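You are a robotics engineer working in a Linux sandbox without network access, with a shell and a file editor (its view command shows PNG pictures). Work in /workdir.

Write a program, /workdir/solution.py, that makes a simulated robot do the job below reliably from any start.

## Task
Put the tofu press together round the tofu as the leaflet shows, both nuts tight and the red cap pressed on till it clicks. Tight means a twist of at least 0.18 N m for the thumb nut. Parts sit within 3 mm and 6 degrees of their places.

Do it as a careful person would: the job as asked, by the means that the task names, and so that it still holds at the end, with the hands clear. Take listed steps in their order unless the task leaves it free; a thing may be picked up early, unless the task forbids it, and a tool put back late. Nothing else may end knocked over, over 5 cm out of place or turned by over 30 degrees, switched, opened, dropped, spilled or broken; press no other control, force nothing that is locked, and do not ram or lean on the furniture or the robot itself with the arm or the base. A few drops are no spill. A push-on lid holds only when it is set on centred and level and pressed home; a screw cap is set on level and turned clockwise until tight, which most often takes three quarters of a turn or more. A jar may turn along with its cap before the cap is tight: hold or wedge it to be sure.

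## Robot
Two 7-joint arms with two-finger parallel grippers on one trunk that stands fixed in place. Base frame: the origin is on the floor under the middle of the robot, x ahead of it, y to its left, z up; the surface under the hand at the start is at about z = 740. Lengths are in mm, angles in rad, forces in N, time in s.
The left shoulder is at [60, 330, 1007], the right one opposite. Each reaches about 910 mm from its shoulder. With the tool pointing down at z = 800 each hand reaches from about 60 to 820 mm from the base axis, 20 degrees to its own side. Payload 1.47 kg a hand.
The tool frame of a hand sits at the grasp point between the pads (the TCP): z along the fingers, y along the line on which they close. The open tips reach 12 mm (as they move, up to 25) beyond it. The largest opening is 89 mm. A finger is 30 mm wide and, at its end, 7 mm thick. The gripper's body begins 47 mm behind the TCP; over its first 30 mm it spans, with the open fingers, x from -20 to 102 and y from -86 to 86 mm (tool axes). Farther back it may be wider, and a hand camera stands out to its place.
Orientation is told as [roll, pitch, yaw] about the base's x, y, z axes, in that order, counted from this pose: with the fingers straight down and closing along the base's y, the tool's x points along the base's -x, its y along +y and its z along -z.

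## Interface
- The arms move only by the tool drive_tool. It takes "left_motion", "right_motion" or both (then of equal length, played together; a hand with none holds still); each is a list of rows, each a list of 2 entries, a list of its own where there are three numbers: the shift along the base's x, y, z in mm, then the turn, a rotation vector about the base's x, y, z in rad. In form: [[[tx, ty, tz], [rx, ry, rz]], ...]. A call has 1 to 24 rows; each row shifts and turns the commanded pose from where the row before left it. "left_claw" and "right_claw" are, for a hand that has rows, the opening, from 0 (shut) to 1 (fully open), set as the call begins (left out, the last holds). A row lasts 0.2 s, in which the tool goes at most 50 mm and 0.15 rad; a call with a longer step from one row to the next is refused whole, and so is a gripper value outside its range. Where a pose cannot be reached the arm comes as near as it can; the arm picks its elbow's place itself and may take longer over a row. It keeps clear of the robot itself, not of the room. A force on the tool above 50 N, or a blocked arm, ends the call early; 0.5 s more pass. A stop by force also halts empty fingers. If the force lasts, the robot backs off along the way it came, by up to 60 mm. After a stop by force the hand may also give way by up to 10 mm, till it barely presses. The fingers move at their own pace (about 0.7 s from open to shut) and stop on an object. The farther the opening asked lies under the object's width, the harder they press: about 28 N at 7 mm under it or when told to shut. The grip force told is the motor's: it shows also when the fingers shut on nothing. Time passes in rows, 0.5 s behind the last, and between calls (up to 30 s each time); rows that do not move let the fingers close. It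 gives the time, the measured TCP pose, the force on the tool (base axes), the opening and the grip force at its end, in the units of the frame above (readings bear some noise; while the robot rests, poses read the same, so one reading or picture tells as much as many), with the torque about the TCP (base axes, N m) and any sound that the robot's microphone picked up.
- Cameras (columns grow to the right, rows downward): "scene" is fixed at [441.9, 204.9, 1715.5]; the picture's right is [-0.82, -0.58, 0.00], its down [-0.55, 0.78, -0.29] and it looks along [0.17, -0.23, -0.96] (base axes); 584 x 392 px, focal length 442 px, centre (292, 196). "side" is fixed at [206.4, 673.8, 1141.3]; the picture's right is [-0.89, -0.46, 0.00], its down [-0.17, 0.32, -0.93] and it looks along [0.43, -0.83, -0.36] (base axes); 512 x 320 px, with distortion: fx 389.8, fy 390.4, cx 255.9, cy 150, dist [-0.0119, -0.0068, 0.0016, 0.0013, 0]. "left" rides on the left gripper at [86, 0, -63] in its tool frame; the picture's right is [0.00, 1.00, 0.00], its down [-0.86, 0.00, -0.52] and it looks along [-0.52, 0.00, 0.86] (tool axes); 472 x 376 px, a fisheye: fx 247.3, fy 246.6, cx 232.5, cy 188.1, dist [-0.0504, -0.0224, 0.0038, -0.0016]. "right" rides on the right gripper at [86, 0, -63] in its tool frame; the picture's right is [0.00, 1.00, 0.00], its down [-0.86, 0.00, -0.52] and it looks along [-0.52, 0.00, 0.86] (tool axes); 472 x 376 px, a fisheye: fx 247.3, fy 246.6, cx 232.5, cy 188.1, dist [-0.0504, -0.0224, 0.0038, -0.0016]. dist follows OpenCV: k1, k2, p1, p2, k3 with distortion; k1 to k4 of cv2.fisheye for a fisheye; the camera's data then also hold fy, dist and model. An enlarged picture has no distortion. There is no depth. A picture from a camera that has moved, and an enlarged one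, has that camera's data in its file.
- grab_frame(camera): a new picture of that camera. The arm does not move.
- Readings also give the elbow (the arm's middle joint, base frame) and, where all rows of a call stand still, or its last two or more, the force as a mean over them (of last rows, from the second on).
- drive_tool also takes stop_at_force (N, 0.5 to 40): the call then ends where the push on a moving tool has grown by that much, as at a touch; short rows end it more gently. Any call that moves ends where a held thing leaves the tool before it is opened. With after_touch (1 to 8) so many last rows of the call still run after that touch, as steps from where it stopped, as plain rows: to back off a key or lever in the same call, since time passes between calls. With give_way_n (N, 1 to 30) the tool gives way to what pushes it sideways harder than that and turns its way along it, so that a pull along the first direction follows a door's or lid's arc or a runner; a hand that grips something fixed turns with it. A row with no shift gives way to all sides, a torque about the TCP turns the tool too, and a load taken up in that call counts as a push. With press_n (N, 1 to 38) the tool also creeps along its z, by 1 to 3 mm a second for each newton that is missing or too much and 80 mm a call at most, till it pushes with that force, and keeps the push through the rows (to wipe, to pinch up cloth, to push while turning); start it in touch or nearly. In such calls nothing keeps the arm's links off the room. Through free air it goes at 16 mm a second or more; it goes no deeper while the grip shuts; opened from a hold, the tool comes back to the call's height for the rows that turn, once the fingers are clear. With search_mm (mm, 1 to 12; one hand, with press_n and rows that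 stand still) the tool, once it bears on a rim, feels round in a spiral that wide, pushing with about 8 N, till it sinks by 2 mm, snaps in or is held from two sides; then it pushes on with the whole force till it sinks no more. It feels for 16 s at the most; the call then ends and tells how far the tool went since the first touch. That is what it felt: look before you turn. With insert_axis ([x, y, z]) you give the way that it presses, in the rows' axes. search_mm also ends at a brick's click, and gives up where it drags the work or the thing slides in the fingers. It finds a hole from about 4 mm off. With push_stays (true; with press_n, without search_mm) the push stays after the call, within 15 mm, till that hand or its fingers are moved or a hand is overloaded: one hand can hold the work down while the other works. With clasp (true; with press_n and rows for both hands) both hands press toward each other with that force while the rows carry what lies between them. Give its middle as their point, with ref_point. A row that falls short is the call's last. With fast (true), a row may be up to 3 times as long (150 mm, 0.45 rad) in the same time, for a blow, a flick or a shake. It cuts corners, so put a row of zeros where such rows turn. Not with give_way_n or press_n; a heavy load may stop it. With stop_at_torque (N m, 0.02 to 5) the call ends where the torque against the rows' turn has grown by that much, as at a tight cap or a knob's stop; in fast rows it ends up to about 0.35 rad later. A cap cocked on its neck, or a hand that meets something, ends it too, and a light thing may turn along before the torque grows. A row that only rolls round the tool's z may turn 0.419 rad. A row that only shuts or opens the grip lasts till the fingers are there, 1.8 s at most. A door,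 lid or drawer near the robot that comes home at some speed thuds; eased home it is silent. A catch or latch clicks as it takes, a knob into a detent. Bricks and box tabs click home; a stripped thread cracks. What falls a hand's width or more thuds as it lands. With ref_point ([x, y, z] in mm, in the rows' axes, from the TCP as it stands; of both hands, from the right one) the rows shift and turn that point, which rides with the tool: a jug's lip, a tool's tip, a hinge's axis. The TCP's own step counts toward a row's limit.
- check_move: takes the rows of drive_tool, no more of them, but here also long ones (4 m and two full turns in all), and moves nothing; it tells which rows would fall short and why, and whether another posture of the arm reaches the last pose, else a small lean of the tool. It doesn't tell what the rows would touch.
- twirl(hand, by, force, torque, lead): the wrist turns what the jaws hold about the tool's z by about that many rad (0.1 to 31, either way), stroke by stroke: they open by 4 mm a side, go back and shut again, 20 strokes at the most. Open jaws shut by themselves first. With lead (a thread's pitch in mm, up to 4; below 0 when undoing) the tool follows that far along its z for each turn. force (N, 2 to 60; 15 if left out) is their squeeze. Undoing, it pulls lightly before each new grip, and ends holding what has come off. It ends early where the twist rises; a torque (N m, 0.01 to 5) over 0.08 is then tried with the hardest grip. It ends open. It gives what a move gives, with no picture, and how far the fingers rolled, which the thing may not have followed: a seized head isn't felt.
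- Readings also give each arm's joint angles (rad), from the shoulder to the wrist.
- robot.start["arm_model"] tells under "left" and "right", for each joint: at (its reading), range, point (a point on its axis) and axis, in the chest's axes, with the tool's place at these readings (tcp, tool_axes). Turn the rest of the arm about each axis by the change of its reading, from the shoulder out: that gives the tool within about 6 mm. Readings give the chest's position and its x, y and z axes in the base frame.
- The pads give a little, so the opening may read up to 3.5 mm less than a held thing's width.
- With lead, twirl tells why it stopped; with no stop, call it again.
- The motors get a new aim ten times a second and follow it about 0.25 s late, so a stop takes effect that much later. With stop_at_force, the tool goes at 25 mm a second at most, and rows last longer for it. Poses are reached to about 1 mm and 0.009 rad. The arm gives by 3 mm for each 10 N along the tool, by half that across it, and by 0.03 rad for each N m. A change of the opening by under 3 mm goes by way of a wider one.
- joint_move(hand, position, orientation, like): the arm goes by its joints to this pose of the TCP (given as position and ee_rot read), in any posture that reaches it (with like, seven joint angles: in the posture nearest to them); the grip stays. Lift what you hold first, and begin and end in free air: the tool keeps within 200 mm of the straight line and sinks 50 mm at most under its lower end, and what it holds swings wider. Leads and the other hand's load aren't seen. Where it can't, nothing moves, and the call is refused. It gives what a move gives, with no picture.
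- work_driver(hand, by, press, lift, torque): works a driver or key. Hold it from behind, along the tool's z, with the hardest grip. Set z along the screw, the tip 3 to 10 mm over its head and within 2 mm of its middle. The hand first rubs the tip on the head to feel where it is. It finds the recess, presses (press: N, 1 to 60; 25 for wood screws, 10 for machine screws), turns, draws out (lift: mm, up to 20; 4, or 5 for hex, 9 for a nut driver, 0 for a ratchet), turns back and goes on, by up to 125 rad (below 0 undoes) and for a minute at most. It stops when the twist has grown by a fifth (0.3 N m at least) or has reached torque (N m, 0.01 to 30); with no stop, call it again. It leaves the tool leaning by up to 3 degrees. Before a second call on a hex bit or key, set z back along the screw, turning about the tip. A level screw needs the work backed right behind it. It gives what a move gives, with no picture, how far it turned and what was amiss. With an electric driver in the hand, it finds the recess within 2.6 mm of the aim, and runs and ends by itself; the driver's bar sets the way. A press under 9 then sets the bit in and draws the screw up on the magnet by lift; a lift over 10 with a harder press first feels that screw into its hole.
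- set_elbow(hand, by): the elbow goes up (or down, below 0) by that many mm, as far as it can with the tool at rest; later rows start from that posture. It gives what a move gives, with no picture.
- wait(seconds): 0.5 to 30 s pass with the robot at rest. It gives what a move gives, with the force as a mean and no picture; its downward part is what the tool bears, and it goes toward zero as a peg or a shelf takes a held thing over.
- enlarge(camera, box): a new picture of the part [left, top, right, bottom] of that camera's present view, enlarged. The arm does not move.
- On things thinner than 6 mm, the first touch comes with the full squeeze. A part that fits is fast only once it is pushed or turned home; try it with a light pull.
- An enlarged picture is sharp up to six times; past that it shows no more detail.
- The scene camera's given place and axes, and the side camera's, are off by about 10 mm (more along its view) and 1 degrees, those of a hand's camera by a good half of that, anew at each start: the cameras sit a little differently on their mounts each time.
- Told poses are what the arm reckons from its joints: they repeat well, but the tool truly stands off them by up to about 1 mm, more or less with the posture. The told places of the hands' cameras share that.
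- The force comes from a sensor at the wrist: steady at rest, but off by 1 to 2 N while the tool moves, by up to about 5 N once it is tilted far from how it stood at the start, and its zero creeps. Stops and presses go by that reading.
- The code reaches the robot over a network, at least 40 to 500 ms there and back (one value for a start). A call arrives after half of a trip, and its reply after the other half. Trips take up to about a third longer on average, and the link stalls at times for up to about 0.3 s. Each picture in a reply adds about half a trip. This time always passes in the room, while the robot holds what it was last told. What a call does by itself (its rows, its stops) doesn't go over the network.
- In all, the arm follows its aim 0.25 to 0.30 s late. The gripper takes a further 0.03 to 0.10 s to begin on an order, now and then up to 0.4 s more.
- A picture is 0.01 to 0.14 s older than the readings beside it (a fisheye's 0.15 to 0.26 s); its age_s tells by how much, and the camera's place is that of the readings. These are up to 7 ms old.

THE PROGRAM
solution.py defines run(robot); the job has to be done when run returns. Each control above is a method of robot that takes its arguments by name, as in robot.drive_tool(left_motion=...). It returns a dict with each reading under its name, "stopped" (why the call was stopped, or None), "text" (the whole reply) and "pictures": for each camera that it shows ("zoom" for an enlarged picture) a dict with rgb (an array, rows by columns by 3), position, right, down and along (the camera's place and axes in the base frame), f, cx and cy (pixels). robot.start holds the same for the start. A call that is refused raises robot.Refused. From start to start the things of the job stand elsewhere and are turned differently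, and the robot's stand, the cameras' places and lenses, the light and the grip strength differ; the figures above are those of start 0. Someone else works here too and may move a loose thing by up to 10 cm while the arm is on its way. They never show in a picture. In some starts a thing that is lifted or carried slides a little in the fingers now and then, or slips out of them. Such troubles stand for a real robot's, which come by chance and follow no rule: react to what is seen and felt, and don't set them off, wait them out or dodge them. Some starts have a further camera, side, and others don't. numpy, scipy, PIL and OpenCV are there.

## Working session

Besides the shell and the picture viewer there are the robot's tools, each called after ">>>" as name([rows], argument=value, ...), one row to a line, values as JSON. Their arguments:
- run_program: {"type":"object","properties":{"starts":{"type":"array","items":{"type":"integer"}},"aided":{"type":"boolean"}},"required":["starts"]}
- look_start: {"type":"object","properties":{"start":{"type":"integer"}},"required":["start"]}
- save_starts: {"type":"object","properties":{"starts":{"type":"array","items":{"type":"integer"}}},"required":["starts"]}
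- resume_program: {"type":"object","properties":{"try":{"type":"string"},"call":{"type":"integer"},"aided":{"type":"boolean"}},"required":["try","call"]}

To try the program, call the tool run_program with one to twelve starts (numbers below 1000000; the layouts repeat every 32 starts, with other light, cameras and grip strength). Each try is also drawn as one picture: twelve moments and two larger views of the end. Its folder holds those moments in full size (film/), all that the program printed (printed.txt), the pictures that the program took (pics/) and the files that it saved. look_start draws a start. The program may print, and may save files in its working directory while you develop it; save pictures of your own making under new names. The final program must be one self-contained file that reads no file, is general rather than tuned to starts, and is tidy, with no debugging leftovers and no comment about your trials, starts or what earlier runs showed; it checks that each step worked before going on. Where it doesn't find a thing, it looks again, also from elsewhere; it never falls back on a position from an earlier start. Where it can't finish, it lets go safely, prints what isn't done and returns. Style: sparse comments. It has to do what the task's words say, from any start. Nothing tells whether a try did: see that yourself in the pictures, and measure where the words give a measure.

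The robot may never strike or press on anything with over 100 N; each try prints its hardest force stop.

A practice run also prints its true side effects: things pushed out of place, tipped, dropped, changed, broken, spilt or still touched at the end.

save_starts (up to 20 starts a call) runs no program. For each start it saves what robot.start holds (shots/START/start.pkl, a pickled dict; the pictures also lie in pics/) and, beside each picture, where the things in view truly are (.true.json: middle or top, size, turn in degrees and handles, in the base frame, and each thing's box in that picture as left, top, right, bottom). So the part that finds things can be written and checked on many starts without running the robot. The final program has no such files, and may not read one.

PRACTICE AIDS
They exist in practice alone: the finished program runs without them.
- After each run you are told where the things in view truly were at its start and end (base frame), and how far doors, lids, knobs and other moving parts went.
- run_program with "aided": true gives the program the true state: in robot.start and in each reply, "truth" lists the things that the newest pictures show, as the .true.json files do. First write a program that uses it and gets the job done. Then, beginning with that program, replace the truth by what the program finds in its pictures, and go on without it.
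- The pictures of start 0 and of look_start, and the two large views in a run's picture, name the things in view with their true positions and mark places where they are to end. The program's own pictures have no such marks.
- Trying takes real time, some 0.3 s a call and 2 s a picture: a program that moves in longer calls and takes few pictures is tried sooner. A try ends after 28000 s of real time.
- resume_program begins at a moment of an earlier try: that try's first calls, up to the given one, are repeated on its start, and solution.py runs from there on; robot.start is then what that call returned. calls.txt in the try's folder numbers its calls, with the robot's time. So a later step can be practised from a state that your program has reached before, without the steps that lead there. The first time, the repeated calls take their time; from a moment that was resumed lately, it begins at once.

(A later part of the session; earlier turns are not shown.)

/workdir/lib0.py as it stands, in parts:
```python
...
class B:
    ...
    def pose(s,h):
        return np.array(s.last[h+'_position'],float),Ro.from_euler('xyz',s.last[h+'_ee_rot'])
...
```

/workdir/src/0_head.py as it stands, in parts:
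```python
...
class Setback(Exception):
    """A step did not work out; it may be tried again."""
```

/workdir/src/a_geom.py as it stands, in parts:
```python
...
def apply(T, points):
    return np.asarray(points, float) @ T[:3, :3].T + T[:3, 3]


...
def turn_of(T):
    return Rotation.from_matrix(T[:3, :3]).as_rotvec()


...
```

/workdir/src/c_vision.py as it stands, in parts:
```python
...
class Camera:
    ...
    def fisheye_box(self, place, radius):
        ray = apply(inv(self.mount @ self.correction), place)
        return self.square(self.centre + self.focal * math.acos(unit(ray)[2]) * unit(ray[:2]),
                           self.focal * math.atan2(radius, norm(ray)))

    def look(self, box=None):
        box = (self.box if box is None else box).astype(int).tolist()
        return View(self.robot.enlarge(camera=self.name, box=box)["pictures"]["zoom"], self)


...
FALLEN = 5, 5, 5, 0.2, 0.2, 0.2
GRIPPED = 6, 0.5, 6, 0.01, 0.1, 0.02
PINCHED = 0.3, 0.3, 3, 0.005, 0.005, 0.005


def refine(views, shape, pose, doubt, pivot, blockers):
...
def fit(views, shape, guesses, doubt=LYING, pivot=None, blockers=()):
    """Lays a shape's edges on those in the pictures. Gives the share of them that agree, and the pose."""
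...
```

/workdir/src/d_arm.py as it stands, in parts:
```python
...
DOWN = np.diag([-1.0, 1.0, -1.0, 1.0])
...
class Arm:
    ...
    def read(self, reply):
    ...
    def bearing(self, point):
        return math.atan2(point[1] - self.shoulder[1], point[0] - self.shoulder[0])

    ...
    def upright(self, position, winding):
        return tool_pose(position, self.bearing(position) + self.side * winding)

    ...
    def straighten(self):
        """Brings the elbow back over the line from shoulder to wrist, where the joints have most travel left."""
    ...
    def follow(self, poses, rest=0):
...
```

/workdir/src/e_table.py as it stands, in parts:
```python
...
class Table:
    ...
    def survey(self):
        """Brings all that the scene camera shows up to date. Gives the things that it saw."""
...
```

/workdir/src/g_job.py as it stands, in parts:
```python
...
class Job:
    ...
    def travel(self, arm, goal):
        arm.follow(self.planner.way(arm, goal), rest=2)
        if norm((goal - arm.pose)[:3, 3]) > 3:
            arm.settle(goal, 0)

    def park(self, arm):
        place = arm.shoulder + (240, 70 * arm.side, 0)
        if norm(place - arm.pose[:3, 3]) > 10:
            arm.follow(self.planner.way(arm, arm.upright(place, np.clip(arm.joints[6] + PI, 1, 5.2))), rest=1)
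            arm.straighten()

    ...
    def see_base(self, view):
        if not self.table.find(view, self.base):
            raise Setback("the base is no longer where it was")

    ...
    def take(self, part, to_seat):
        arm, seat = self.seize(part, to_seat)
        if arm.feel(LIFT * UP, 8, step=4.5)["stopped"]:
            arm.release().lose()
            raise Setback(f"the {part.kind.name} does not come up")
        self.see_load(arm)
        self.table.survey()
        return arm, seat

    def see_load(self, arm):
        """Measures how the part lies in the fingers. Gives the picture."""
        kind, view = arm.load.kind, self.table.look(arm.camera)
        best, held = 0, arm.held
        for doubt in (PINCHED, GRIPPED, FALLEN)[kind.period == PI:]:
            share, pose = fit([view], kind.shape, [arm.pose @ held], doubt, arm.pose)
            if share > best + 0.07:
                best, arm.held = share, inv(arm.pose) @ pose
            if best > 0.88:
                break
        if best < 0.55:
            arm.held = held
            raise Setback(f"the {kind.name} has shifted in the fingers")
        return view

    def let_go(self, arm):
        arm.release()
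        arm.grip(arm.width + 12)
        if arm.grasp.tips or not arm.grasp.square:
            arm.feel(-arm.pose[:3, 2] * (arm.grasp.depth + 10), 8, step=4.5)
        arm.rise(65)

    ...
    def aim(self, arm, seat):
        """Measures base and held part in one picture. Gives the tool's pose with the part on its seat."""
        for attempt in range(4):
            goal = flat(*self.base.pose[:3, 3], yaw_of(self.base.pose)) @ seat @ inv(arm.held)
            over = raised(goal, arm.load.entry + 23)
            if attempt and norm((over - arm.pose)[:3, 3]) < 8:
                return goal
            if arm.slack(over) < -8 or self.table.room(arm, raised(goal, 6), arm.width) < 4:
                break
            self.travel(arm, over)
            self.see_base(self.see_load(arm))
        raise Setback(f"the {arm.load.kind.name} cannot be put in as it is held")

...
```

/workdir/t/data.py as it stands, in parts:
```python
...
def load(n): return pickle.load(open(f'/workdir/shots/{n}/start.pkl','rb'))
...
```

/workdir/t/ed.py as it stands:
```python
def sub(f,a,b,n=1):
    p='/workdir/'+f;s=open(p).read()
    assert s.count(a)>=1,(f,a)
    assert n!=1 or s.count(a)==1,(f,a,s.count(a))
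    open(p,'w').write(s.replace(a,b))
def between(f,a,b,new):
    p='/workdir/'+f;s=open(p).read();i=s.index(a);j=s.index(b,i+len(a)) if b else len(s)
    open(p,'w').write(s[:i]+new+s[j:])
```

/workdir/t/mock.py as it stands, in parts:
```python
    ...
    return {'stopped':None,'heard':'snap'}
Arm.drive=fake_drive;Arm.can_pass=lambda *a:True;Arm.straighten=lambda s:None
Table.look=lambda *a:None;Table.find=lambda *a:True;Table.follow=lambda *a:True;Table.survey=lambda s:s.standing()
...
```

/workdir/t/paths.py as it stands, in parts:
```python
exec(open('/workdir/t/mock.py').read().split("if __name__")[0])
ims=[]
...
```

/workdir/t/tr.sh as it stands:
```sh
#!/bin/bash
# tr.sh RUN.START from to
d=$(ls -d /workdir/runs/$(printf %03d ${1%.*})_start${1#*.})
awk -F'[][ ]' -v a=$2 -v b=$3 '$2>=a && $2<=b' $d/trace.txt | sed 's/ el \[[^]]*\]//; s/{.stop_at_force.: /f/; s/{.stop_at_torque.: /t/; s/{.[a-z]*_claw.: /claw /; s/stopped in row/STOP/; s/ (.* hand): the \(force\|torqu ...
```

View /workdir/t/a.png

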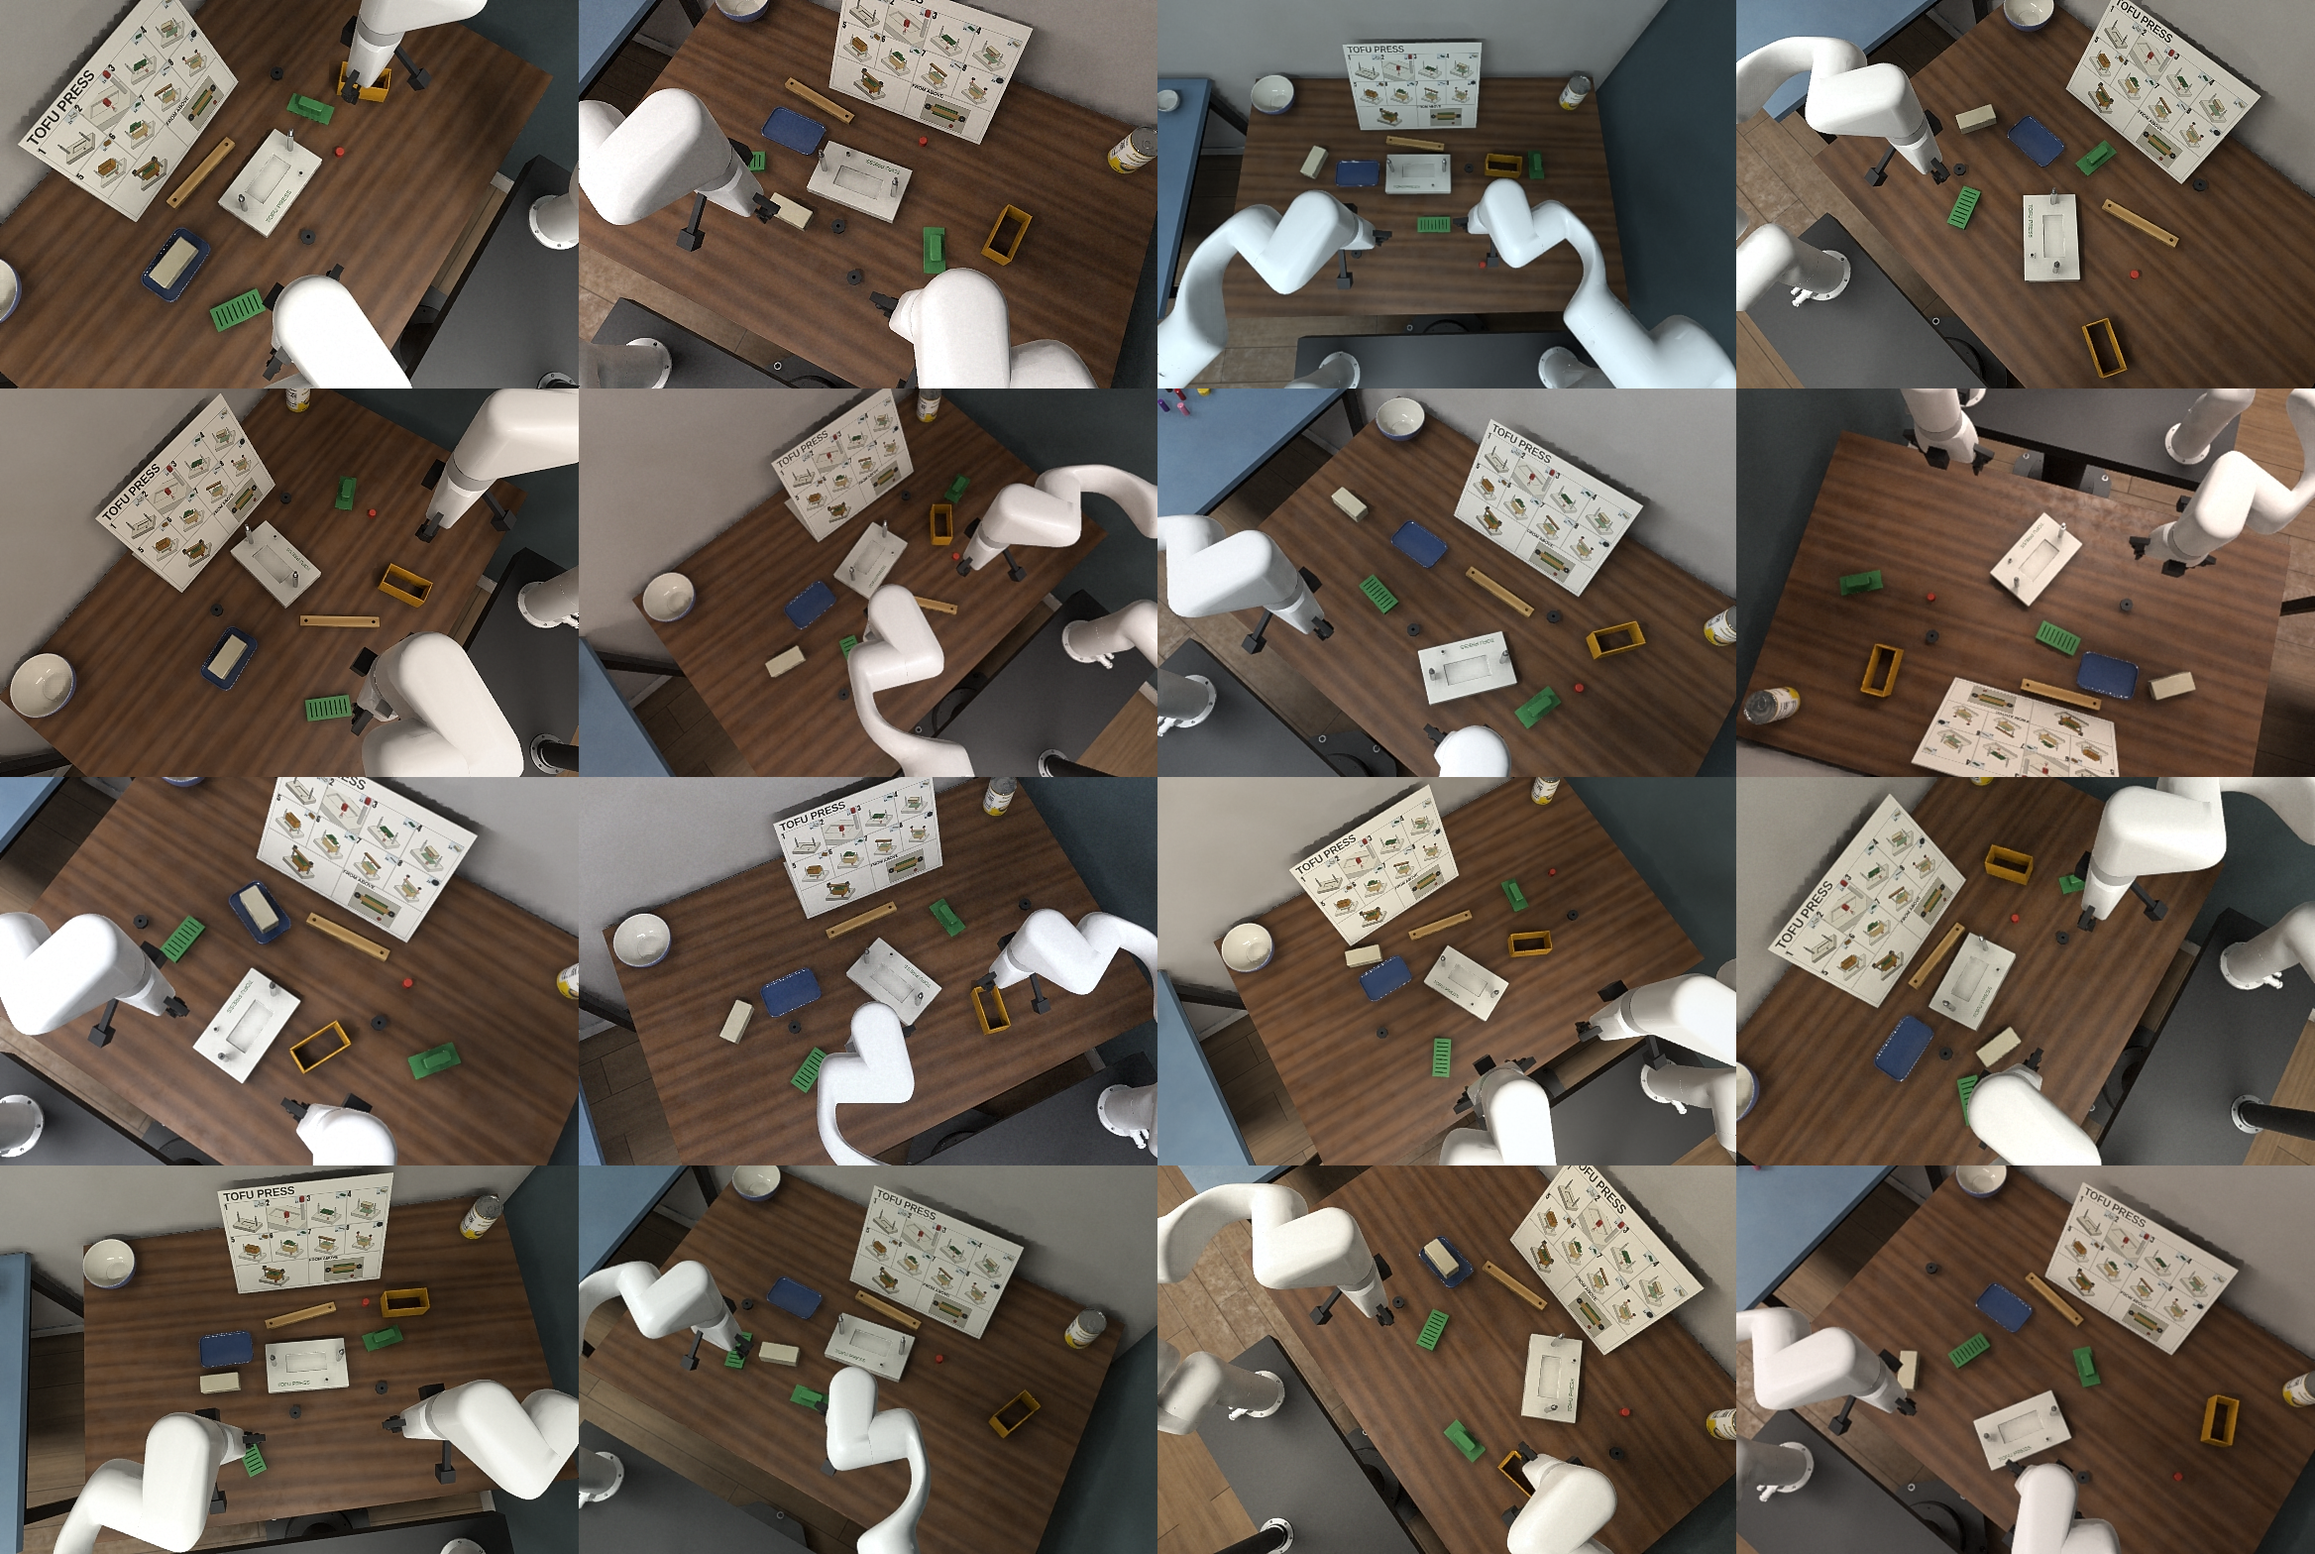

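```bash
cd /workdir && cp -r src bak/v2b && python3 - <<'E'
exec(open('t/ed.py').read())
between('src/d_arm.py','    def straighten(self):','    def follow(self',
'''    def lift_elbow(self):
        """Keeps the elbow over the line from shoulder to wrist, and so away from the walls."""
        for _ in range(6):
            if abs(np.sin(self.joints[1:3]).prod()) < 0.2:
                break
            self.read(self.robot.set_elbow(hand=self.name, by=200))

    def unwind_shoulder(self):
        if abs(self.joints[2]) > PI / 2:
            like = self.joints * (0, -1, 0, 1, 0, 1, 1)
            like[0] = -self.side * self.bearing(self.pose[:3, 3])
            angles = Rotation.from_rotvec(turn_of(self.pose @ DOWN)).as_euler("xyz")
            with contextlib.suppress(self.robot.Refused):
                self.read(self.robot.joint_move(hand=self.name, position=self.pose[:3, 3].tolist(),
                                                orientation=angles.tolist(), like=like.tolist()))

    def sweep(self, poses):
        """Follows a long way in legs, with the elbow kept up."""
        start = self.bearing(self.pose[:3, 3])
        for _, (*leg,) in itertools.groupby(poses, lambda pose: int((self.bearing(pose[:3, 3]) - start) / 0.3)):
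            self.lift_elbow()
            self.follow(leg, rest=2 * (leg[-1] is poses[-1]))

''')
E
```

```text
(no output)
```

```bash
cd /workdir && python3 - <<'E'
exec(open('t/ed.py').read())
sub('src/g_job.py','arm.follow(self.planner.way(arm, goal), rest=2)','arm.sweep(self.planner.way(arm, goal))')
sub('src/g_job.py','''            arm.follow(self.planner.way(arm, arm.upright(place, np.clip(arm.joints[6] + PI, 1, 5.2))), rest=1)
            arm.straighten()''','''            arm.sweep(self.planner.way(arm, arm.upright(place, np.clip(arm.joints[6] + PI, 1, 5.2))))
            arm.unwind_shoulder()''')
sub('t/mock.py','Arm.straighten=lambda s:None','Arm.unwind_shoulder=Arm.lift_elbow=lambda s:None')
E
grep -n "mount bar" runs/018_start9/trace.txt runs/018_start10/trace.txt; t/tr.sh 18.9 175 250
```

```text
runs/018_start9/trace.txt:290:[163 321s] == mount bar real 571 cpu 78
runs/018_start10/trace.txt:372:[227 382s] == mount bar real 646 cpu 63
[175 346s]   . l 6 [ 0.  0. 25.] f8} [796.4, 52.7, 800.2] F [-0.2, -0.2, -0.5] M 0.0 w 26.9 26.4 j7 1.686 
[176 346s]    moved cross bar [803.  51. 771.] 89.0 5
[176 346s]    fit bar 0.86 [803.2  51.8 762.7] 88.6 [-0.4  0.2] d [ 0.2 -0.5 -0.4] err [ 0.2  0.9 -0.3] -0.4 tilt 0/5
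[176 346s]    fit bar 0.99 [803.3  52.4 763.5] 88.8 [-4.5 -0. ] d [0.3 0.  0.3] err [-0.3  1.4  0.4] -0.2 tilt 5/5
[177 346s] -- lay_down left real 605 cpu 80
[179 352s]   . l 14 [-202.1 -145.1   -5. ]  [594.3, -92.3, 795.9] F [-0.1, -0.3, -0.5] M -0.01 w 26.9 27.0 j7 0.977 
[180 355s]   . l 13 [  0.   0. -24.] f2.5} [594.6, -92.3, 777.5] F [-0.2, -0.4, 0.7] M -0.01 w 26.9 26.5 j7 0.967 STOP 13
[181 356s]   . l 1 [0. 0. 0.] claw 38.9} [594.6, -92.3, 777.5] F [-0.2, -0.1, 0.3] M 0.01 w 39.7 0.0 j7 0.967 
[182 358s]   . l 6 [ 5.7  8.3 24.3] f8} [600.6, -84.0, 801.4] F [-0.1, -0.2, 0.0] M -0.01 w 39.7 0.1 j7 0.965 
[183 360s]   . l 5 [ 0.  0. 65.]  [600.2, -83.6, 866.5] F [0.1, -0.1, 0.1] M -0.01 w 39.7 0.1 j7 0.998 
[183 360s] -- take bar real 625 cpu 81
[184 360s] chose left tilt 0 cost 0.00 open 44 
[185 363s]   . l 10 [ -4.  -12.4 -23.6]  [596.9, -95.6, 842.6] F [-0.2, -0.1, 0.2] M 0.01 w 39.7 0.0 j7 1.227 
[186 364s]   . l 1 [0. 0. 0.] claw 44.0} [596.8, -95.7, 842.7] F [0.0, -0.1, -0.1] M 0.01 w 43.5 0.2 j7 1.227 
[187 364s]    moved cross bar [595. -97. 748.] 28.0 0
[187 364s]    fit bar 0.93 [595.7 -95.5 740.1] 27.9 [-0. -0.] d [-0.5  0.5  0.1] err [0.7 1.5 0.1] -0.1 tilt 0/0
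[187 364s]    fit base 0.92 [602.5  50.7 739.8] 24.4 [0. 0.] d [ 0.3  2.4 -0. ] err [-0.5  1.7  0.3] 0.4 tilt 0/0
[188 364s] chose left tilt 0 cost 0.00 open 44 
[189 367s]   . l 4 [ -1.1   0.2 -52.8]  [594.8, -95.8, 790.3] F [-0.1, -0.4, 0.0] M 0.0 w 43.5 0.1 j7 1.236 
[190 368s]   . l 2 [ 0.4  0.1 -2.2]  [595.8, -96.1, 788.3] F [0.1, -0.3, 0.3] M 0.01 w 43.5 0.0 j7 1.243 
[191 368s]    fit bar 0.94 [596.6 -95.2 740.2] 27.9 [-0. -0.] d [0.9 0.4 0.1] err [1.6 1.8 0.2] -0.1 tilt 0/0
[192 371s]   . l 7 [  0.8   0.9 -20.2] f4} [596.3, -95.3, 767.6] F [-0.4, -0.2, -0.2] M 0.02 w 43.5 0.1 j7 1.243 
[193 372s]   . l 1 [0. 0. 0.] claw 19.0} [596.3, -95.2, 767.6] F [-0.2, 0.4, 0.8] M -0.01 w 25.9 27.7 j7 1.243 
[194 374s]   . l 6 [ 0.  0. 25.] f8} [596.6, -94.8, 792.7] F [0.0, -0.3, -0.5] M 0.01 w 25.9 27.4 j7 1.237 
[195 374s]    moved cross bar [595. -96. 773.] 28.0 0
[195 374s]    fit bar 1.00 [595.1 -94.7 765.1] 28.4 [-0.2 -0.3] d [-1.7 -0.1 -0.2] err [0.1 1.2 0.1] 0.4 tilt 0/0
[196 374s] -- insert left real 649 cpu 83
[197 379s]   . l 11 [  4.2 152.8 132.7]  [601.3, 57.7, 925.5] F [-0.1, -0.6, -0.3] M 0.0 w 25.9 27.1 j7 0.956 
[198 379s]    moved cross bar [600.  57. 906.] 24.0 0
[198 379s]    fit bar 0.92 [601.1  59.1 898.2] 24.4 [ 0.4 -0.2] d [1.5 1.3 0.3] err [1.1 2.  0.2] 0.4 tilt 0/0
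[198 379s]    fit base 1.00 [603.4  50.3 739.7] 24.2 [0. 0.] d [ 0.9 -0.4 -0.1] err [0.4 1.3 0.2] 0.2 tilt 0/0
[199 381s]   . l 3 [ -1.2  -1.4 -13.5]  [599.0, 56.2, 912.3] F [0.1, -0.3, -0.8] M 0.0 w 25.9 27.5 j7 0.963 
[200 382s]   . l 2 [ 0.6  0.1 -2.1]  [600.5, 56.8, 910.2] F [0.0, -0.2, -0.7] M 0.02 w 25.9 26.9 j7 0.962 
[201 384s]   . l 2 [-0.1 -0.2 -2.1]  [600.6, 56.6, 907.6] F [0.0, -0.4, -0.6] M 0.01 w 25.9 27.7 j7 0.962 
[202 385s]   . l 2 [-0.1 -0.1 -1.9]  [600.0, 56.6, 905.6] F [0.1, -0.2, -0.4] M 0.01 w 25.9 27.6 j7 0.962 
[203 388s]   . l 22 [  0.    0.  -31.6] f3} [600.5, 56.9, 892.9] F [0.7, 0.4, -0.9] M -0.03 w 25.9 27.6 j7 0.963 STOP 11
[204 389s]   . l 4 [ 0.   0.  32.1]  [599.7, 55.9, 926.2] F [-0.1, -0.2, -0.8] M 0.0 w 25.9 27.4 j7 0.96 
[205 391s]   . l 5 [ 0.4  0.4 -1.2]  [600.1, 57.2, 924.8] F [0.1, -0.2, -0.6] M 0.01 w 25.9 27.2 j7 0.949 
[206 391s]    fit bar 0.89 [600.3  58.5 898.6] 24.0 [-0.6 -0.2] d [0.2 0.1 1.1] err [1.2 2.5 1.6] -0.0 tilt 1/0
[206 391s]    fit base 1.00 [602.8  49.9 739.7] 24.2 [-0.  0.] d [-0.6 -0.4  0. ] err [-0.2  0.9  0.2] 0.2 tilt 0/0
[207 393s]   . l 3 [ -0.5  -1.2 -13.9]  [599.4, 55.0, 910.7] F [-0.2, -0.4, -0.4] M 0.01 w 25.9 27.3 j7 0.953 
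[208 394s]   . l 2 [ 0.1  0.5 -1.9]  [599.9, 56.2, 909.3] F [0.0, -0.6, -0.5] M 0.01 w 25.9 27.3 j7 0.951 
[209 395s]   . l 2 [-0.1 -0.1 -2.1]  [600.2, 56.1, 906.8] F [0.2, -0.3, -0.6] M 0.02 w 25.9 27.2 j7 0.951 
[210 396s]   . l 2 [-0.1 -0.  -2. ]  [600.2, 56.1, 904.4] F [0.0, -0.1, -0.7] M 0.02 w 25.9 26.9 j7 0.953 
[211 398s]   . l 22 [  0.    0.  -31.5] f3} [600.8, 56.6, 900.8] F [1.9, 0.2, -0.9] M -0.01 w 25.9 27.5 j7 0.958 STOP 6
[212 400s]   . l 3 [ 0.   0.  23.1]  [599.6, 56.0, 924.4] F [0.0, -0.3, -0.5] M 0.01 w 25.9 27.5 j7 0.948 
[213 402s]   . l 5 [ 0.7  0.3 -0.5]  [600.4, 56.1, 924.1] F [0.2, -0.4, -0.6] M 0.01 w 25.9 27.4 j7 0.956 
[214 402s]    fit bar 0.89 [600.6  57.4 899. ] 24.8 [-0.7 -0.3] d [0.2 0.1 1.1] err [1.5 2.4 2. ] 0.8 tilt 1/1
[214 402s]    fit base 1.00 [603.1  50.1 739.7] 24.2 [-0.  0.] d [ 0.3  0.2 -0. ] err [0.1 1.1 0.2] 0.2 tilt 0/0
[215 403s]   . l 3 [  0.3   0.5 -14.4]  [601.2, 56.5, 910.1] F [0.1, 0.0, -0.6] M 0.01 w 25.9 26.9 j7 0.934 
[216 405s]   . l 2 [-0.3  0.  -2.2]  [600.1, 57.1, 907.9] F [-0.2, -0.4, -0.7] M 0.02 w 25.9 27.4 j7 0.934 
[217 406s]   . l 2 [ 0.2 -0.2 -2.1]  [600.9, 56.6, 905.5] F [0.1, -0.3, -0.6] M 0.0 w 25.9 27.9 j7 0.934 
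[218 407s]   . l 2 [-0.1 -0.  -1.9]  [601.0, 56.6, 903.5] F [-0.3, -0.4, -0.7] M 0.01 w 25.9 27.0 j7 0.942 
[219 409s]   . l 22 [  0.    0.  -31.8] f3} [601.3, 56.9, 897.4] F [0.4, 0.6, -0.9] M 0.06 w 25.9 27.5 j7 0.944 STOP 7
[220 410s]   . l 3 [ 0.   0.  25.3]  [599.9, 56.1, 923.6] F [-0.1, -0.3, -0.5] M 0.01 w 25.9 27.9 j7 0.941 
[221 412s]   . l 5 [-0.7 -0.2 -0.9]  [600.0, 56.2, 922.0] F [-0.1, -0.2, -0.3] M 0.01 w 25.9 27.2 j7 0.932 
[222 412s]    moved cross bar [598.  55. 903.] 24.0 2
[222 412s]    fit bar 0.88 [599.6  57.7 897.1] 23.9 [0.3 0.1] d [-0.3  0.3  0.2] err [1.6 2.7 2.1] -0.1 tilt 0/2
[222 412s]    fit base 1.00 [602.3  49.8 739.8] 24.2 [-0.  0.] d [-0.8 -0.3  0.1] err [-0.7  0.9  0.3] 0.2 tilt 0/0
[223 414s]   . l 3 [ -1.4  -0.9 -12.3]  [597.9, 55.4, 910.0] F [-0.5, -0.2, -0.8] M 0.01 w 25.9 27.5 j7 0.951 
[224 415s]   . l 2 [ 0.4 -0.  -2.2]  [599.0, 55.0, 908.1] F [-0.1, -0.5, -0.5] M 0.0 w 25.9 27.2 j7 0.951 
[225 417s]   . l 2 [-0.1  0.1 -2.1]  [598.9, 55.0, 905.6] F [-0.2, -0.4, -0.4] M 0.01 w 25.9 28.0 j7 0.951 
[226 418s]   . l 2 [-0.1  0.1 -2. ]  [598.0, 55.5, 904.1] F [-0.2, -0.4, -0.4] M 0.01 w 25.9 27.5 j7 0.951 
[227 419s]   . l 22 [  0.    0.  -32.4] f3} [599.3, 55.6, 903.2] F [-0.6, -0.4, 1.4] M 0.04 w 25.9 27.3 j7 0.946 STOP 4
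[228 421s]   . l 3 [ 0.   0.  19.5]  [598.8, 55.7, 923.1] F [-0.4, -0.2, -0.6] M 0.0 w 25.9 27.2 j7 0.941 
[229 422s]   . l 5 [ 0.2  0.7 -0.4]  [599.0, 56.4, 922.8] F [-0.5, -0.2, -0.4] M 0.01 w 25.9 27.7 j7 0.939 
[230 422s]    fit bar 0.91 [601.4  58.9 897.3] 24.0 [0.4 0.1] d [ 2.8  1.  -0.6] err [4.5 4.  2.3] -0.0 tilt 0/1
[230 422s]    fit base 1.00 [602.9  50.  739.8] 24.2 [-0.  0.] d [ 0.6  0.1 -0. ] err [-0.1  1.   0.3] 0.2 tilt 0/0
[231 424s]   . l 3 [ -2.3  -1.  -12.6]  [596.3, 55.4, 909.9] F [-0.3, -0.2, -0.6] M 0.01 w 25.9 27.2 j7 0.953 
[232 426s]   . l 2 [ 0.2 -0.  -1.8]  [597.2, 55.1, 908.2] F [-0.4, -0.2, -0.8] M 0.0 w 25.9 27.5 j7 0.949 
[233 427s]   . l 2 [-0.2  0.1 -2. ]  [596.3, 55.9, 906.1] F [0.1, -0.2, -0.5] M 0.01 w 25.9 27.3 j7 0.949 
[234 428s]   . l 2 [ 0.1 -0.1 -2. ]  [596.6, 55.6, 903.6] F [-0.2, -0.2, -0.5] M 0.01 w 25.9 27.0 j7 0.949 
[235 430s]   . l 21 [  0.    0.  -31.4] f3} [596.8, 55.5, 902.4] F [-0.3, -0.5, -0.2] M 0.02 w 25.9 26.9 j7 0.955 STOP 4
[236 431s]   . l 3 [ 0.   0.  20.8]  [596.5, 54.9, 923.5] F [0.1, -0.3, -0.5] M 0.01 w 25.9 27.4 j7 0.953 
[237 433s]   . l 5 [ 0.8 -1.  -0.3]  [597.5, 54.5, 923.3] F [-0.2, -0.3, -0.5] M 0.01 w 25.9 27.1 j7 0.953 
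[238 433s]    fit bar 0.89 [600.7  57.7 898.4] 24.4 [-0.1 -0.2] d [0.6 0.5 0.6] err [4.7 3.6 2.4] 0.4 tilt 0/0
[238 433s]    fit base 1.00 [602.6  49.9 739.8] 24.2 [-0.  0.] d [-0.3 -0.  -0. ] err [-0.4  1.   0.3] 0.2 tilt 0/0
[239 435s]   . l 3 [ -1.   -1.  -13.7]  [596.2, 53.7, 909.7] F [0.2, -0.6, -0.4] M 0.01 w 25.9 27.5 j7 0.941 
[240 436s]   . l 2 [ 0.2 -0.1 -2. ]  [596.4, 53.6, 907.6] F [-0.2, -0.2, -0.9] M 0.02 w 25.9 27.5 j7 0.941 
[241 437s]   . l 2 [ 0. -0. -2.]  [596.4, 53.2, 905.5] F [-0.1, -0.3, -0.6] M 0.0 w 25.9 27.7 j7 0.951 
[242 438s]   . l 2 [ 0.   0.1 -2. ]  [596.8, 53.3, 903.3] F [-0.1, -0.6, -0.6] M 0.0 w 25.9 27.2 j7 0.951 
[243 440s]   . l 22 [  0.    0.  -31.7] f3} [597.2, 53.2, 902.0] F [-0.3, -0.1, -0.4] M 0.02 w 25.9 28.0 j7 0.956 STOP 4
[244 441s]   . l 3 [ 0.   0.  20.6]  [596.5, 53.3, 923.0] F [0.0, -0.2, -0.7] M 0.01 w 25.9 27.2 j7 0.948 
[244 441s] !! SETBACK the bar does not go down onto its seat
[244 441s] -- clear_hands real 768 cpu 84
[245 443s]   . l 5 [ 0.  0. 20.] f8} [596.3, 53.2, 943.1] F [-0.3, -0.5, -0.8] M 0.0 w 25.9 27.4 j7 0.944 
[246 443s]    moved cross bar [595.  52. 923.] 24.0 1
[246 443s] -- lay_down left real 772 cpu 85
[246 443s] !! SETBACK there is no free place for the bar
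[246 443s] -- clear_hands real 774 cpu 87
[247 448s]   . l 5 [ 0.  0. 20.] f8} [596.6, 53.4, 963.4] F [-0.1, -0.2, -0.5] M 0.0 w 25.9 27.3 j7 0.942 
[248 448s]    moved cross bar [595.  52. 944.] 24.0 1
[248 448s] -- lay_down left real 782 cpu 88
[248 448s] !! SETBACK there is no free place for the bar
[248 448s] -- clear_hands real 784 cpu 90
[249 453s]   . l 5 [ 0.  0. 20.] f8} [596.3, 53.5, 982.9] F [-0.1, 0.0, -0.7] M 0.0 w 25.9 27.3 j7 0.941 
[250 453s]    moved cross bar [595.  52. 963.] 24.0 1
[250 453s] -- lay_down left real 794 cpu 91
[250 453s] !! SETBACK there is no free place for the bar
[250 453s] -- clear_hands real 797 cpu 93
```

```bash
cd /workdir && python3 - <<'E'
exec(open('t/ed.py').read())
sub('src/c_vision.py','PINCHED = 0.3, 0.3, 3, 0.005, 0.005, 0.005\n','PINCHED = 0.3, 0.3, 3, 0.005, 0.005, 0.005\nSTEADY = 0.3, 0.3, 0.2, 0.003, 0.003, 0.005\n')
between('src/g_job.py','    def see_load(self','    def let_go(self','''    def see_load(self, arm, *doubts):
        """Measures how the part lies in the fingers. Gives the picture."""
        kind, views = arm.load.kind, [self.table.look(arm.camera)]
        if kind is BAR:
            views.append(self.table.look(arm.camera, arm.camera.fisheye_box(apply(arm.pose, (85, 0, 12)), 26)))
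        best, held = 0, arm.held
        for doubt in (*doubts, GRIPPED, FALLEN):
            share, pose = fit(views, kind.shape, [arm.pose @ held], doubt, arm.pose)
            if share > best + 0.07:
                best, arm.held = share, inv(arm.pose) @ pose
            if best > 0.88:
                break
        if best < 0.55:
            arm.held = held
            raise Setback(f"the {kind.name} has shifted in the fingers")
        return views[0]

''')
sub('src/g_job.py','        self.see_load(arm)\n        self.table.survey()','        self.see_load(arm, *[PINCHED] * (part.kind.period < PI))\n        self.table.survey()')
sub('src/g_job.py','self.see_base(self.see_load(arm))','self.see_base(self.see_load(arm, STEADY))')
E
grep -n "SETBACK\|mount" runs/018_start15/trace.txt; t/tr.sh 18.15 236 275
```

```text
63:[29 43s] == mount cap real 99 cpu 11
100:[52 104s] == mount grid real 217 cpu 32
149:[84 152s] == mount tofu real 295 cpu 38
213:[118 222s] == mount mould real 404 cpu 48
253:[144 274s] == mount plate real 486 cpu 51
274:[158 297s] !! SETBACK the plate has slipped out of the right hand
303:[180 342s] == mount plate real 582 cpu 60
361:[216 407s] == mount bar real 682 cpu 66
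384:[231 433s] !! SETBACK the bar has shifted in the fingers
400:[242 453s] == mount bar real 747 cpu 69
453:[276 511s] == mount nut real 830 cpu 73
534:[341 628s] == mount nut real 1044 cpu 78
[236 443s]   . l 13 [  0.   0. -24.] f2.5} [652.6, 3.6, 777.4] F [0.0, 0.7, 0.4] M -0.01 w 27.5 26.8 j7 -2.292 STOP 13
[237 444s]   . l 1 [0. 0. 0.] claw 39.5} [651.5, 2.9, 777.6] F [-0.1, 0.7, 0.2] M -0.01 w 39.6 0.0 j7 -2.293 
[238 446s]   . l 7 [-11.   16.7  21.9] f8} [640.8, 19.8, 799.1] F [0.0, 0.4, 0.5] M -0.02 w 39.6 0.1 j7 -2.288 
[239 448s]   . l 5 [ 0.  0. 65.]  [640.5, 19.7, 863.8] F [-0.1, 0.4, 0.3] M -0.01 w 39.6 0.2 j7 -2.049 
[240 453s]   . l 21 [-340.5  380.3  143.2]  [299.9, 400.3, 1006.9] F [0.2, 0.2, 0.5] M 0.0 w 39.6 0.0 j7 -1.826 
[241 453s]    moved cross bar [660.  -3. 748.] 95.0 0
[242 453s]    fit bar 1.00 [660.5  -3.6 737.6] 95.3 [ 0.4 -0.1] d [-6.   1.  -2.4] err [ 0.6 -0.6 -2.4] 0.3 tilt 0/0
[242 453s] == mount bar real 747 cpu 69
[242 453s] -- check_stack real 747 cpu 69
[243 457s]   . r 1 [0. 0. 0.] claw 88.9} [300.2, -399.7, 1006.9] F [0.1, 0.0, -0.4] M 0.01 w 88.7 0.1 j7 2.19 
[244 460s]   . r 15 [191.2 267.5 -66.9]  [490.8, -132.4, 940.0] F [-0.1, -0.1, -0.8] M 0.01 w 88.7 0.1 j7 2.203 
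[246 465s]   . r 16 [47.2 30.3  0. ]  [537.9, -102.4, 940.2] F [-0.3, -0.1, -0.7] M 0.01 w 88.7 0.0 j7 0.726 
[248 469s]   . r 16 [-28.3  48.   -0.2]  [508.8, -54.5, 940.0] F [0.0, 0.0, -0.6] M 0.01 w 88.7 0.0 j7 -0.67 
[250 474s]   . r 16 [-47.9 -26.5   0. ]  [461.5, -80.5, 940.2] F [-0.2, 0.1, -0.8] M 0.01 w 88.7 0.0 j7 -2.258 
[251 474s]    fit base 0.90 [499.3 -92.9 740. ] -31.0 [-0.1 -0.1] d [0.2 0.  0.3] err [-0.8 -0.   0.5] -0.0 tilt 0/0
[251 474s]    fit plate 0.97 [503.5 -87.1 815.8] -31.1 [-0.1 -0.1] d [ 0.2 -0.9 -0.3] err [ 0.4 -0.1 -0.2] -0.1 tilt 0/0
[251 474s] -- take bar real 770 cpu 70
[252 474s] chose right tilt 0 cost 0.00 open 44 
[253 479s]   . r 15 [198.5  76.5 -97.3]  [660.5, -4.8, 842.8] F [0.0, -0.1, -0.8] M 0.0 w 88.7 0.0 j7 -1.047 
[254 481s]   . r 1 [0. 0. 0.] claw 44.0} [660.4, -4.8, 842.8] F [-0.2, -0.2, -0.7] M 0.0 w 43.9 0.0 j7 -1.047 
[255 481s]    fit bar 1.00 [660.   -3.  740.1] 95.2 [ 0. -0.] d [-0.   1.   0.1] err [-0.   0.   0.1] 0.2 tilt 0/0
[255 481s]    fit base 1.00 [498.8 -94.1 740. ] -31.1 [-0.1 -0.1] d [-0.4 -1.2  0. ] err [-1.3 -1.2  0.5] -0.1 tilt 0/0
[256 481s] chose right tilt 0 cost 0.00 open 44 
[257 483s]   . r 4 [ -0.4   1.8 -52.9]  [659.3, -3.4, 789.2] F [0.0, 0.0, -0.7] M 0.01 w 43.9 0.1 j7 -1.038 
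[258 484s]   . r 2 [ 0.3  0.2 -1.6]  [660.4, -2.5, 787.7] F [0.0, -0.1, -0.6] M 0.01 w 43.9 0.1 j7 -1.038 
[259 484s]    fit bar 1.00 [659.9  -2.9 739.9] 95.2 [ 0. -0.] d [-0.   0.1 -0.2] err [-0.1  0.1 -0.1] 0.2 tilt 0/0
[260 487s]   . r 7 [ -0.5  -0.4 -19.9] f4} [659.3, -3.4, 768.5] F [0.0, -0.3, -0.8] M 0.01 w 43.9 0.0 j7 -1.035 
[261 489s]   . r 1 [0. 0. 0.] claw 19.0} [659.5, -3.5, 768.6] F [-0.5, -0.1, 0.1] M -0.03 w 25.9 21.9 j7 -1.035 
[262 491s]   . r 6 [ 0.  0. 25.] f8} [659.5, -3.0, 793.8] F [0.1, 0.2, -1.3] M 0.0 w 25.9 22.1 j7 -1.038 
[263 491s]    moved cross bar [659.  -3. 773.] 95.0 0
[263 491s]    fit bar 1.00 [659.1  -3.2 764.9] 95.1 [ 0.1 -0.2] d [-0.4 -0.8 -0.2] err [ 0.1 -0.2 -0.1] 0.1 tilt 0/0
[265 491s]    fit nut 0.29 [1145.1 -324.1  741.9] -1.2 [0. 0.] d [2.7 3.8 1.9] err [648.1 -35.1   1.9] 2.3 tilt 0/0
[265 491s] -- insert right real 797 cpu 72
[266 497s]   . r 16 [-156.5  -83.9  133.2]  [502.5, -87.1, 926.7] F [-0.3, -0.3, -1.6] M 0.01 w 25.9 21.5 j7 -2.002 
[267 497s]    moved cross bar [502. -87. 905.] 149.0 0
[267 497s]    fit bar 0.95 [502.3 -86.8 896.7] 148.9 [-0.1 -0. ] d [-0.2  0.8 -1. ] err [ 0.3  0.2 -0.3] -0.1 tilt 0/0
[267 497s]    fit base 1.00 [499.5 -92.8 740. ] -31.0 [-0.1 -0.1] d [ 0.7  1.4 -0.1] err [-0.6  0.1  0.5] -0.0 tilt 0/0
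[268 499s]   . r 3 [  1.3   0.9 -11.8]  [503.7, -86.2, 915.0] F [-0.1, -0.1, -1.2] M 0.0 w 25.9 22.2 j7 -1.99 
[269 500s]   . r 2 [ 0.1  0.  -2. ]  [504.1, -86.0, 913.5] F [0.2, 0.3, -1.3] M 0.0 w 25.9 22.5 j7 -1.997 
[270 502s]   . r 2 [-0.1 -0.1 -2.2]  [503.8, -86.3, 910.7] F [-0.1, 0.0, -1.1] M 0.01 w 25.9 21.4 j7 -1.995 
[271 503s]   . r 2 [ 0.   0.  -1.9]  [503.8, -86.0, 908.9] F [0.0, 0.3, -1.1] M 0.01 w 25.9 21.8 j7 -1.984 
[272 508s]   . r 22 [  0.   0. -32.] f3} [504.1, -86.1, 880.9] F [0.2, -0.5, -0.2] M 0.02 w 25.9 21.8 j7 -1.962 STOP 21
[273 509s]   . r 1 [0. 0. 0.] claw 37.9} [504.1, -86.0, 880.9] F [-0.1, -0.2, -0.7] M 0.01 w 38.0 0.0 j7 -1.96 
[274 511s]   . r 5 [ 0.  0. 65.]  [504.1, -86.5, 946.3] F [0.0, 0.2, -0.7] M 0.01 w 38.0 0.2 j7 -2.014 
[274 511s] -- verify right bar real 827 cpu 72
[275 511s]    moved cross bar [504. -86. 859.] 149.0 0
[275 511s]    fit base 0.97 [499.2 -92.7 740. ] -31.0 [-0.1 -0.1] d [-0.3  0.   0. ] err [-0.9  0.2  0.5] -0.0 tilt 0/0
[275 511s]    fit bar 0.96 [503.1 -85.5 851.1] -31.1 [-0.1 -0.1] d [-0.   0.5  0.1] err [-0.9  0.4  0.1] -0.1 tilt 0/0
```

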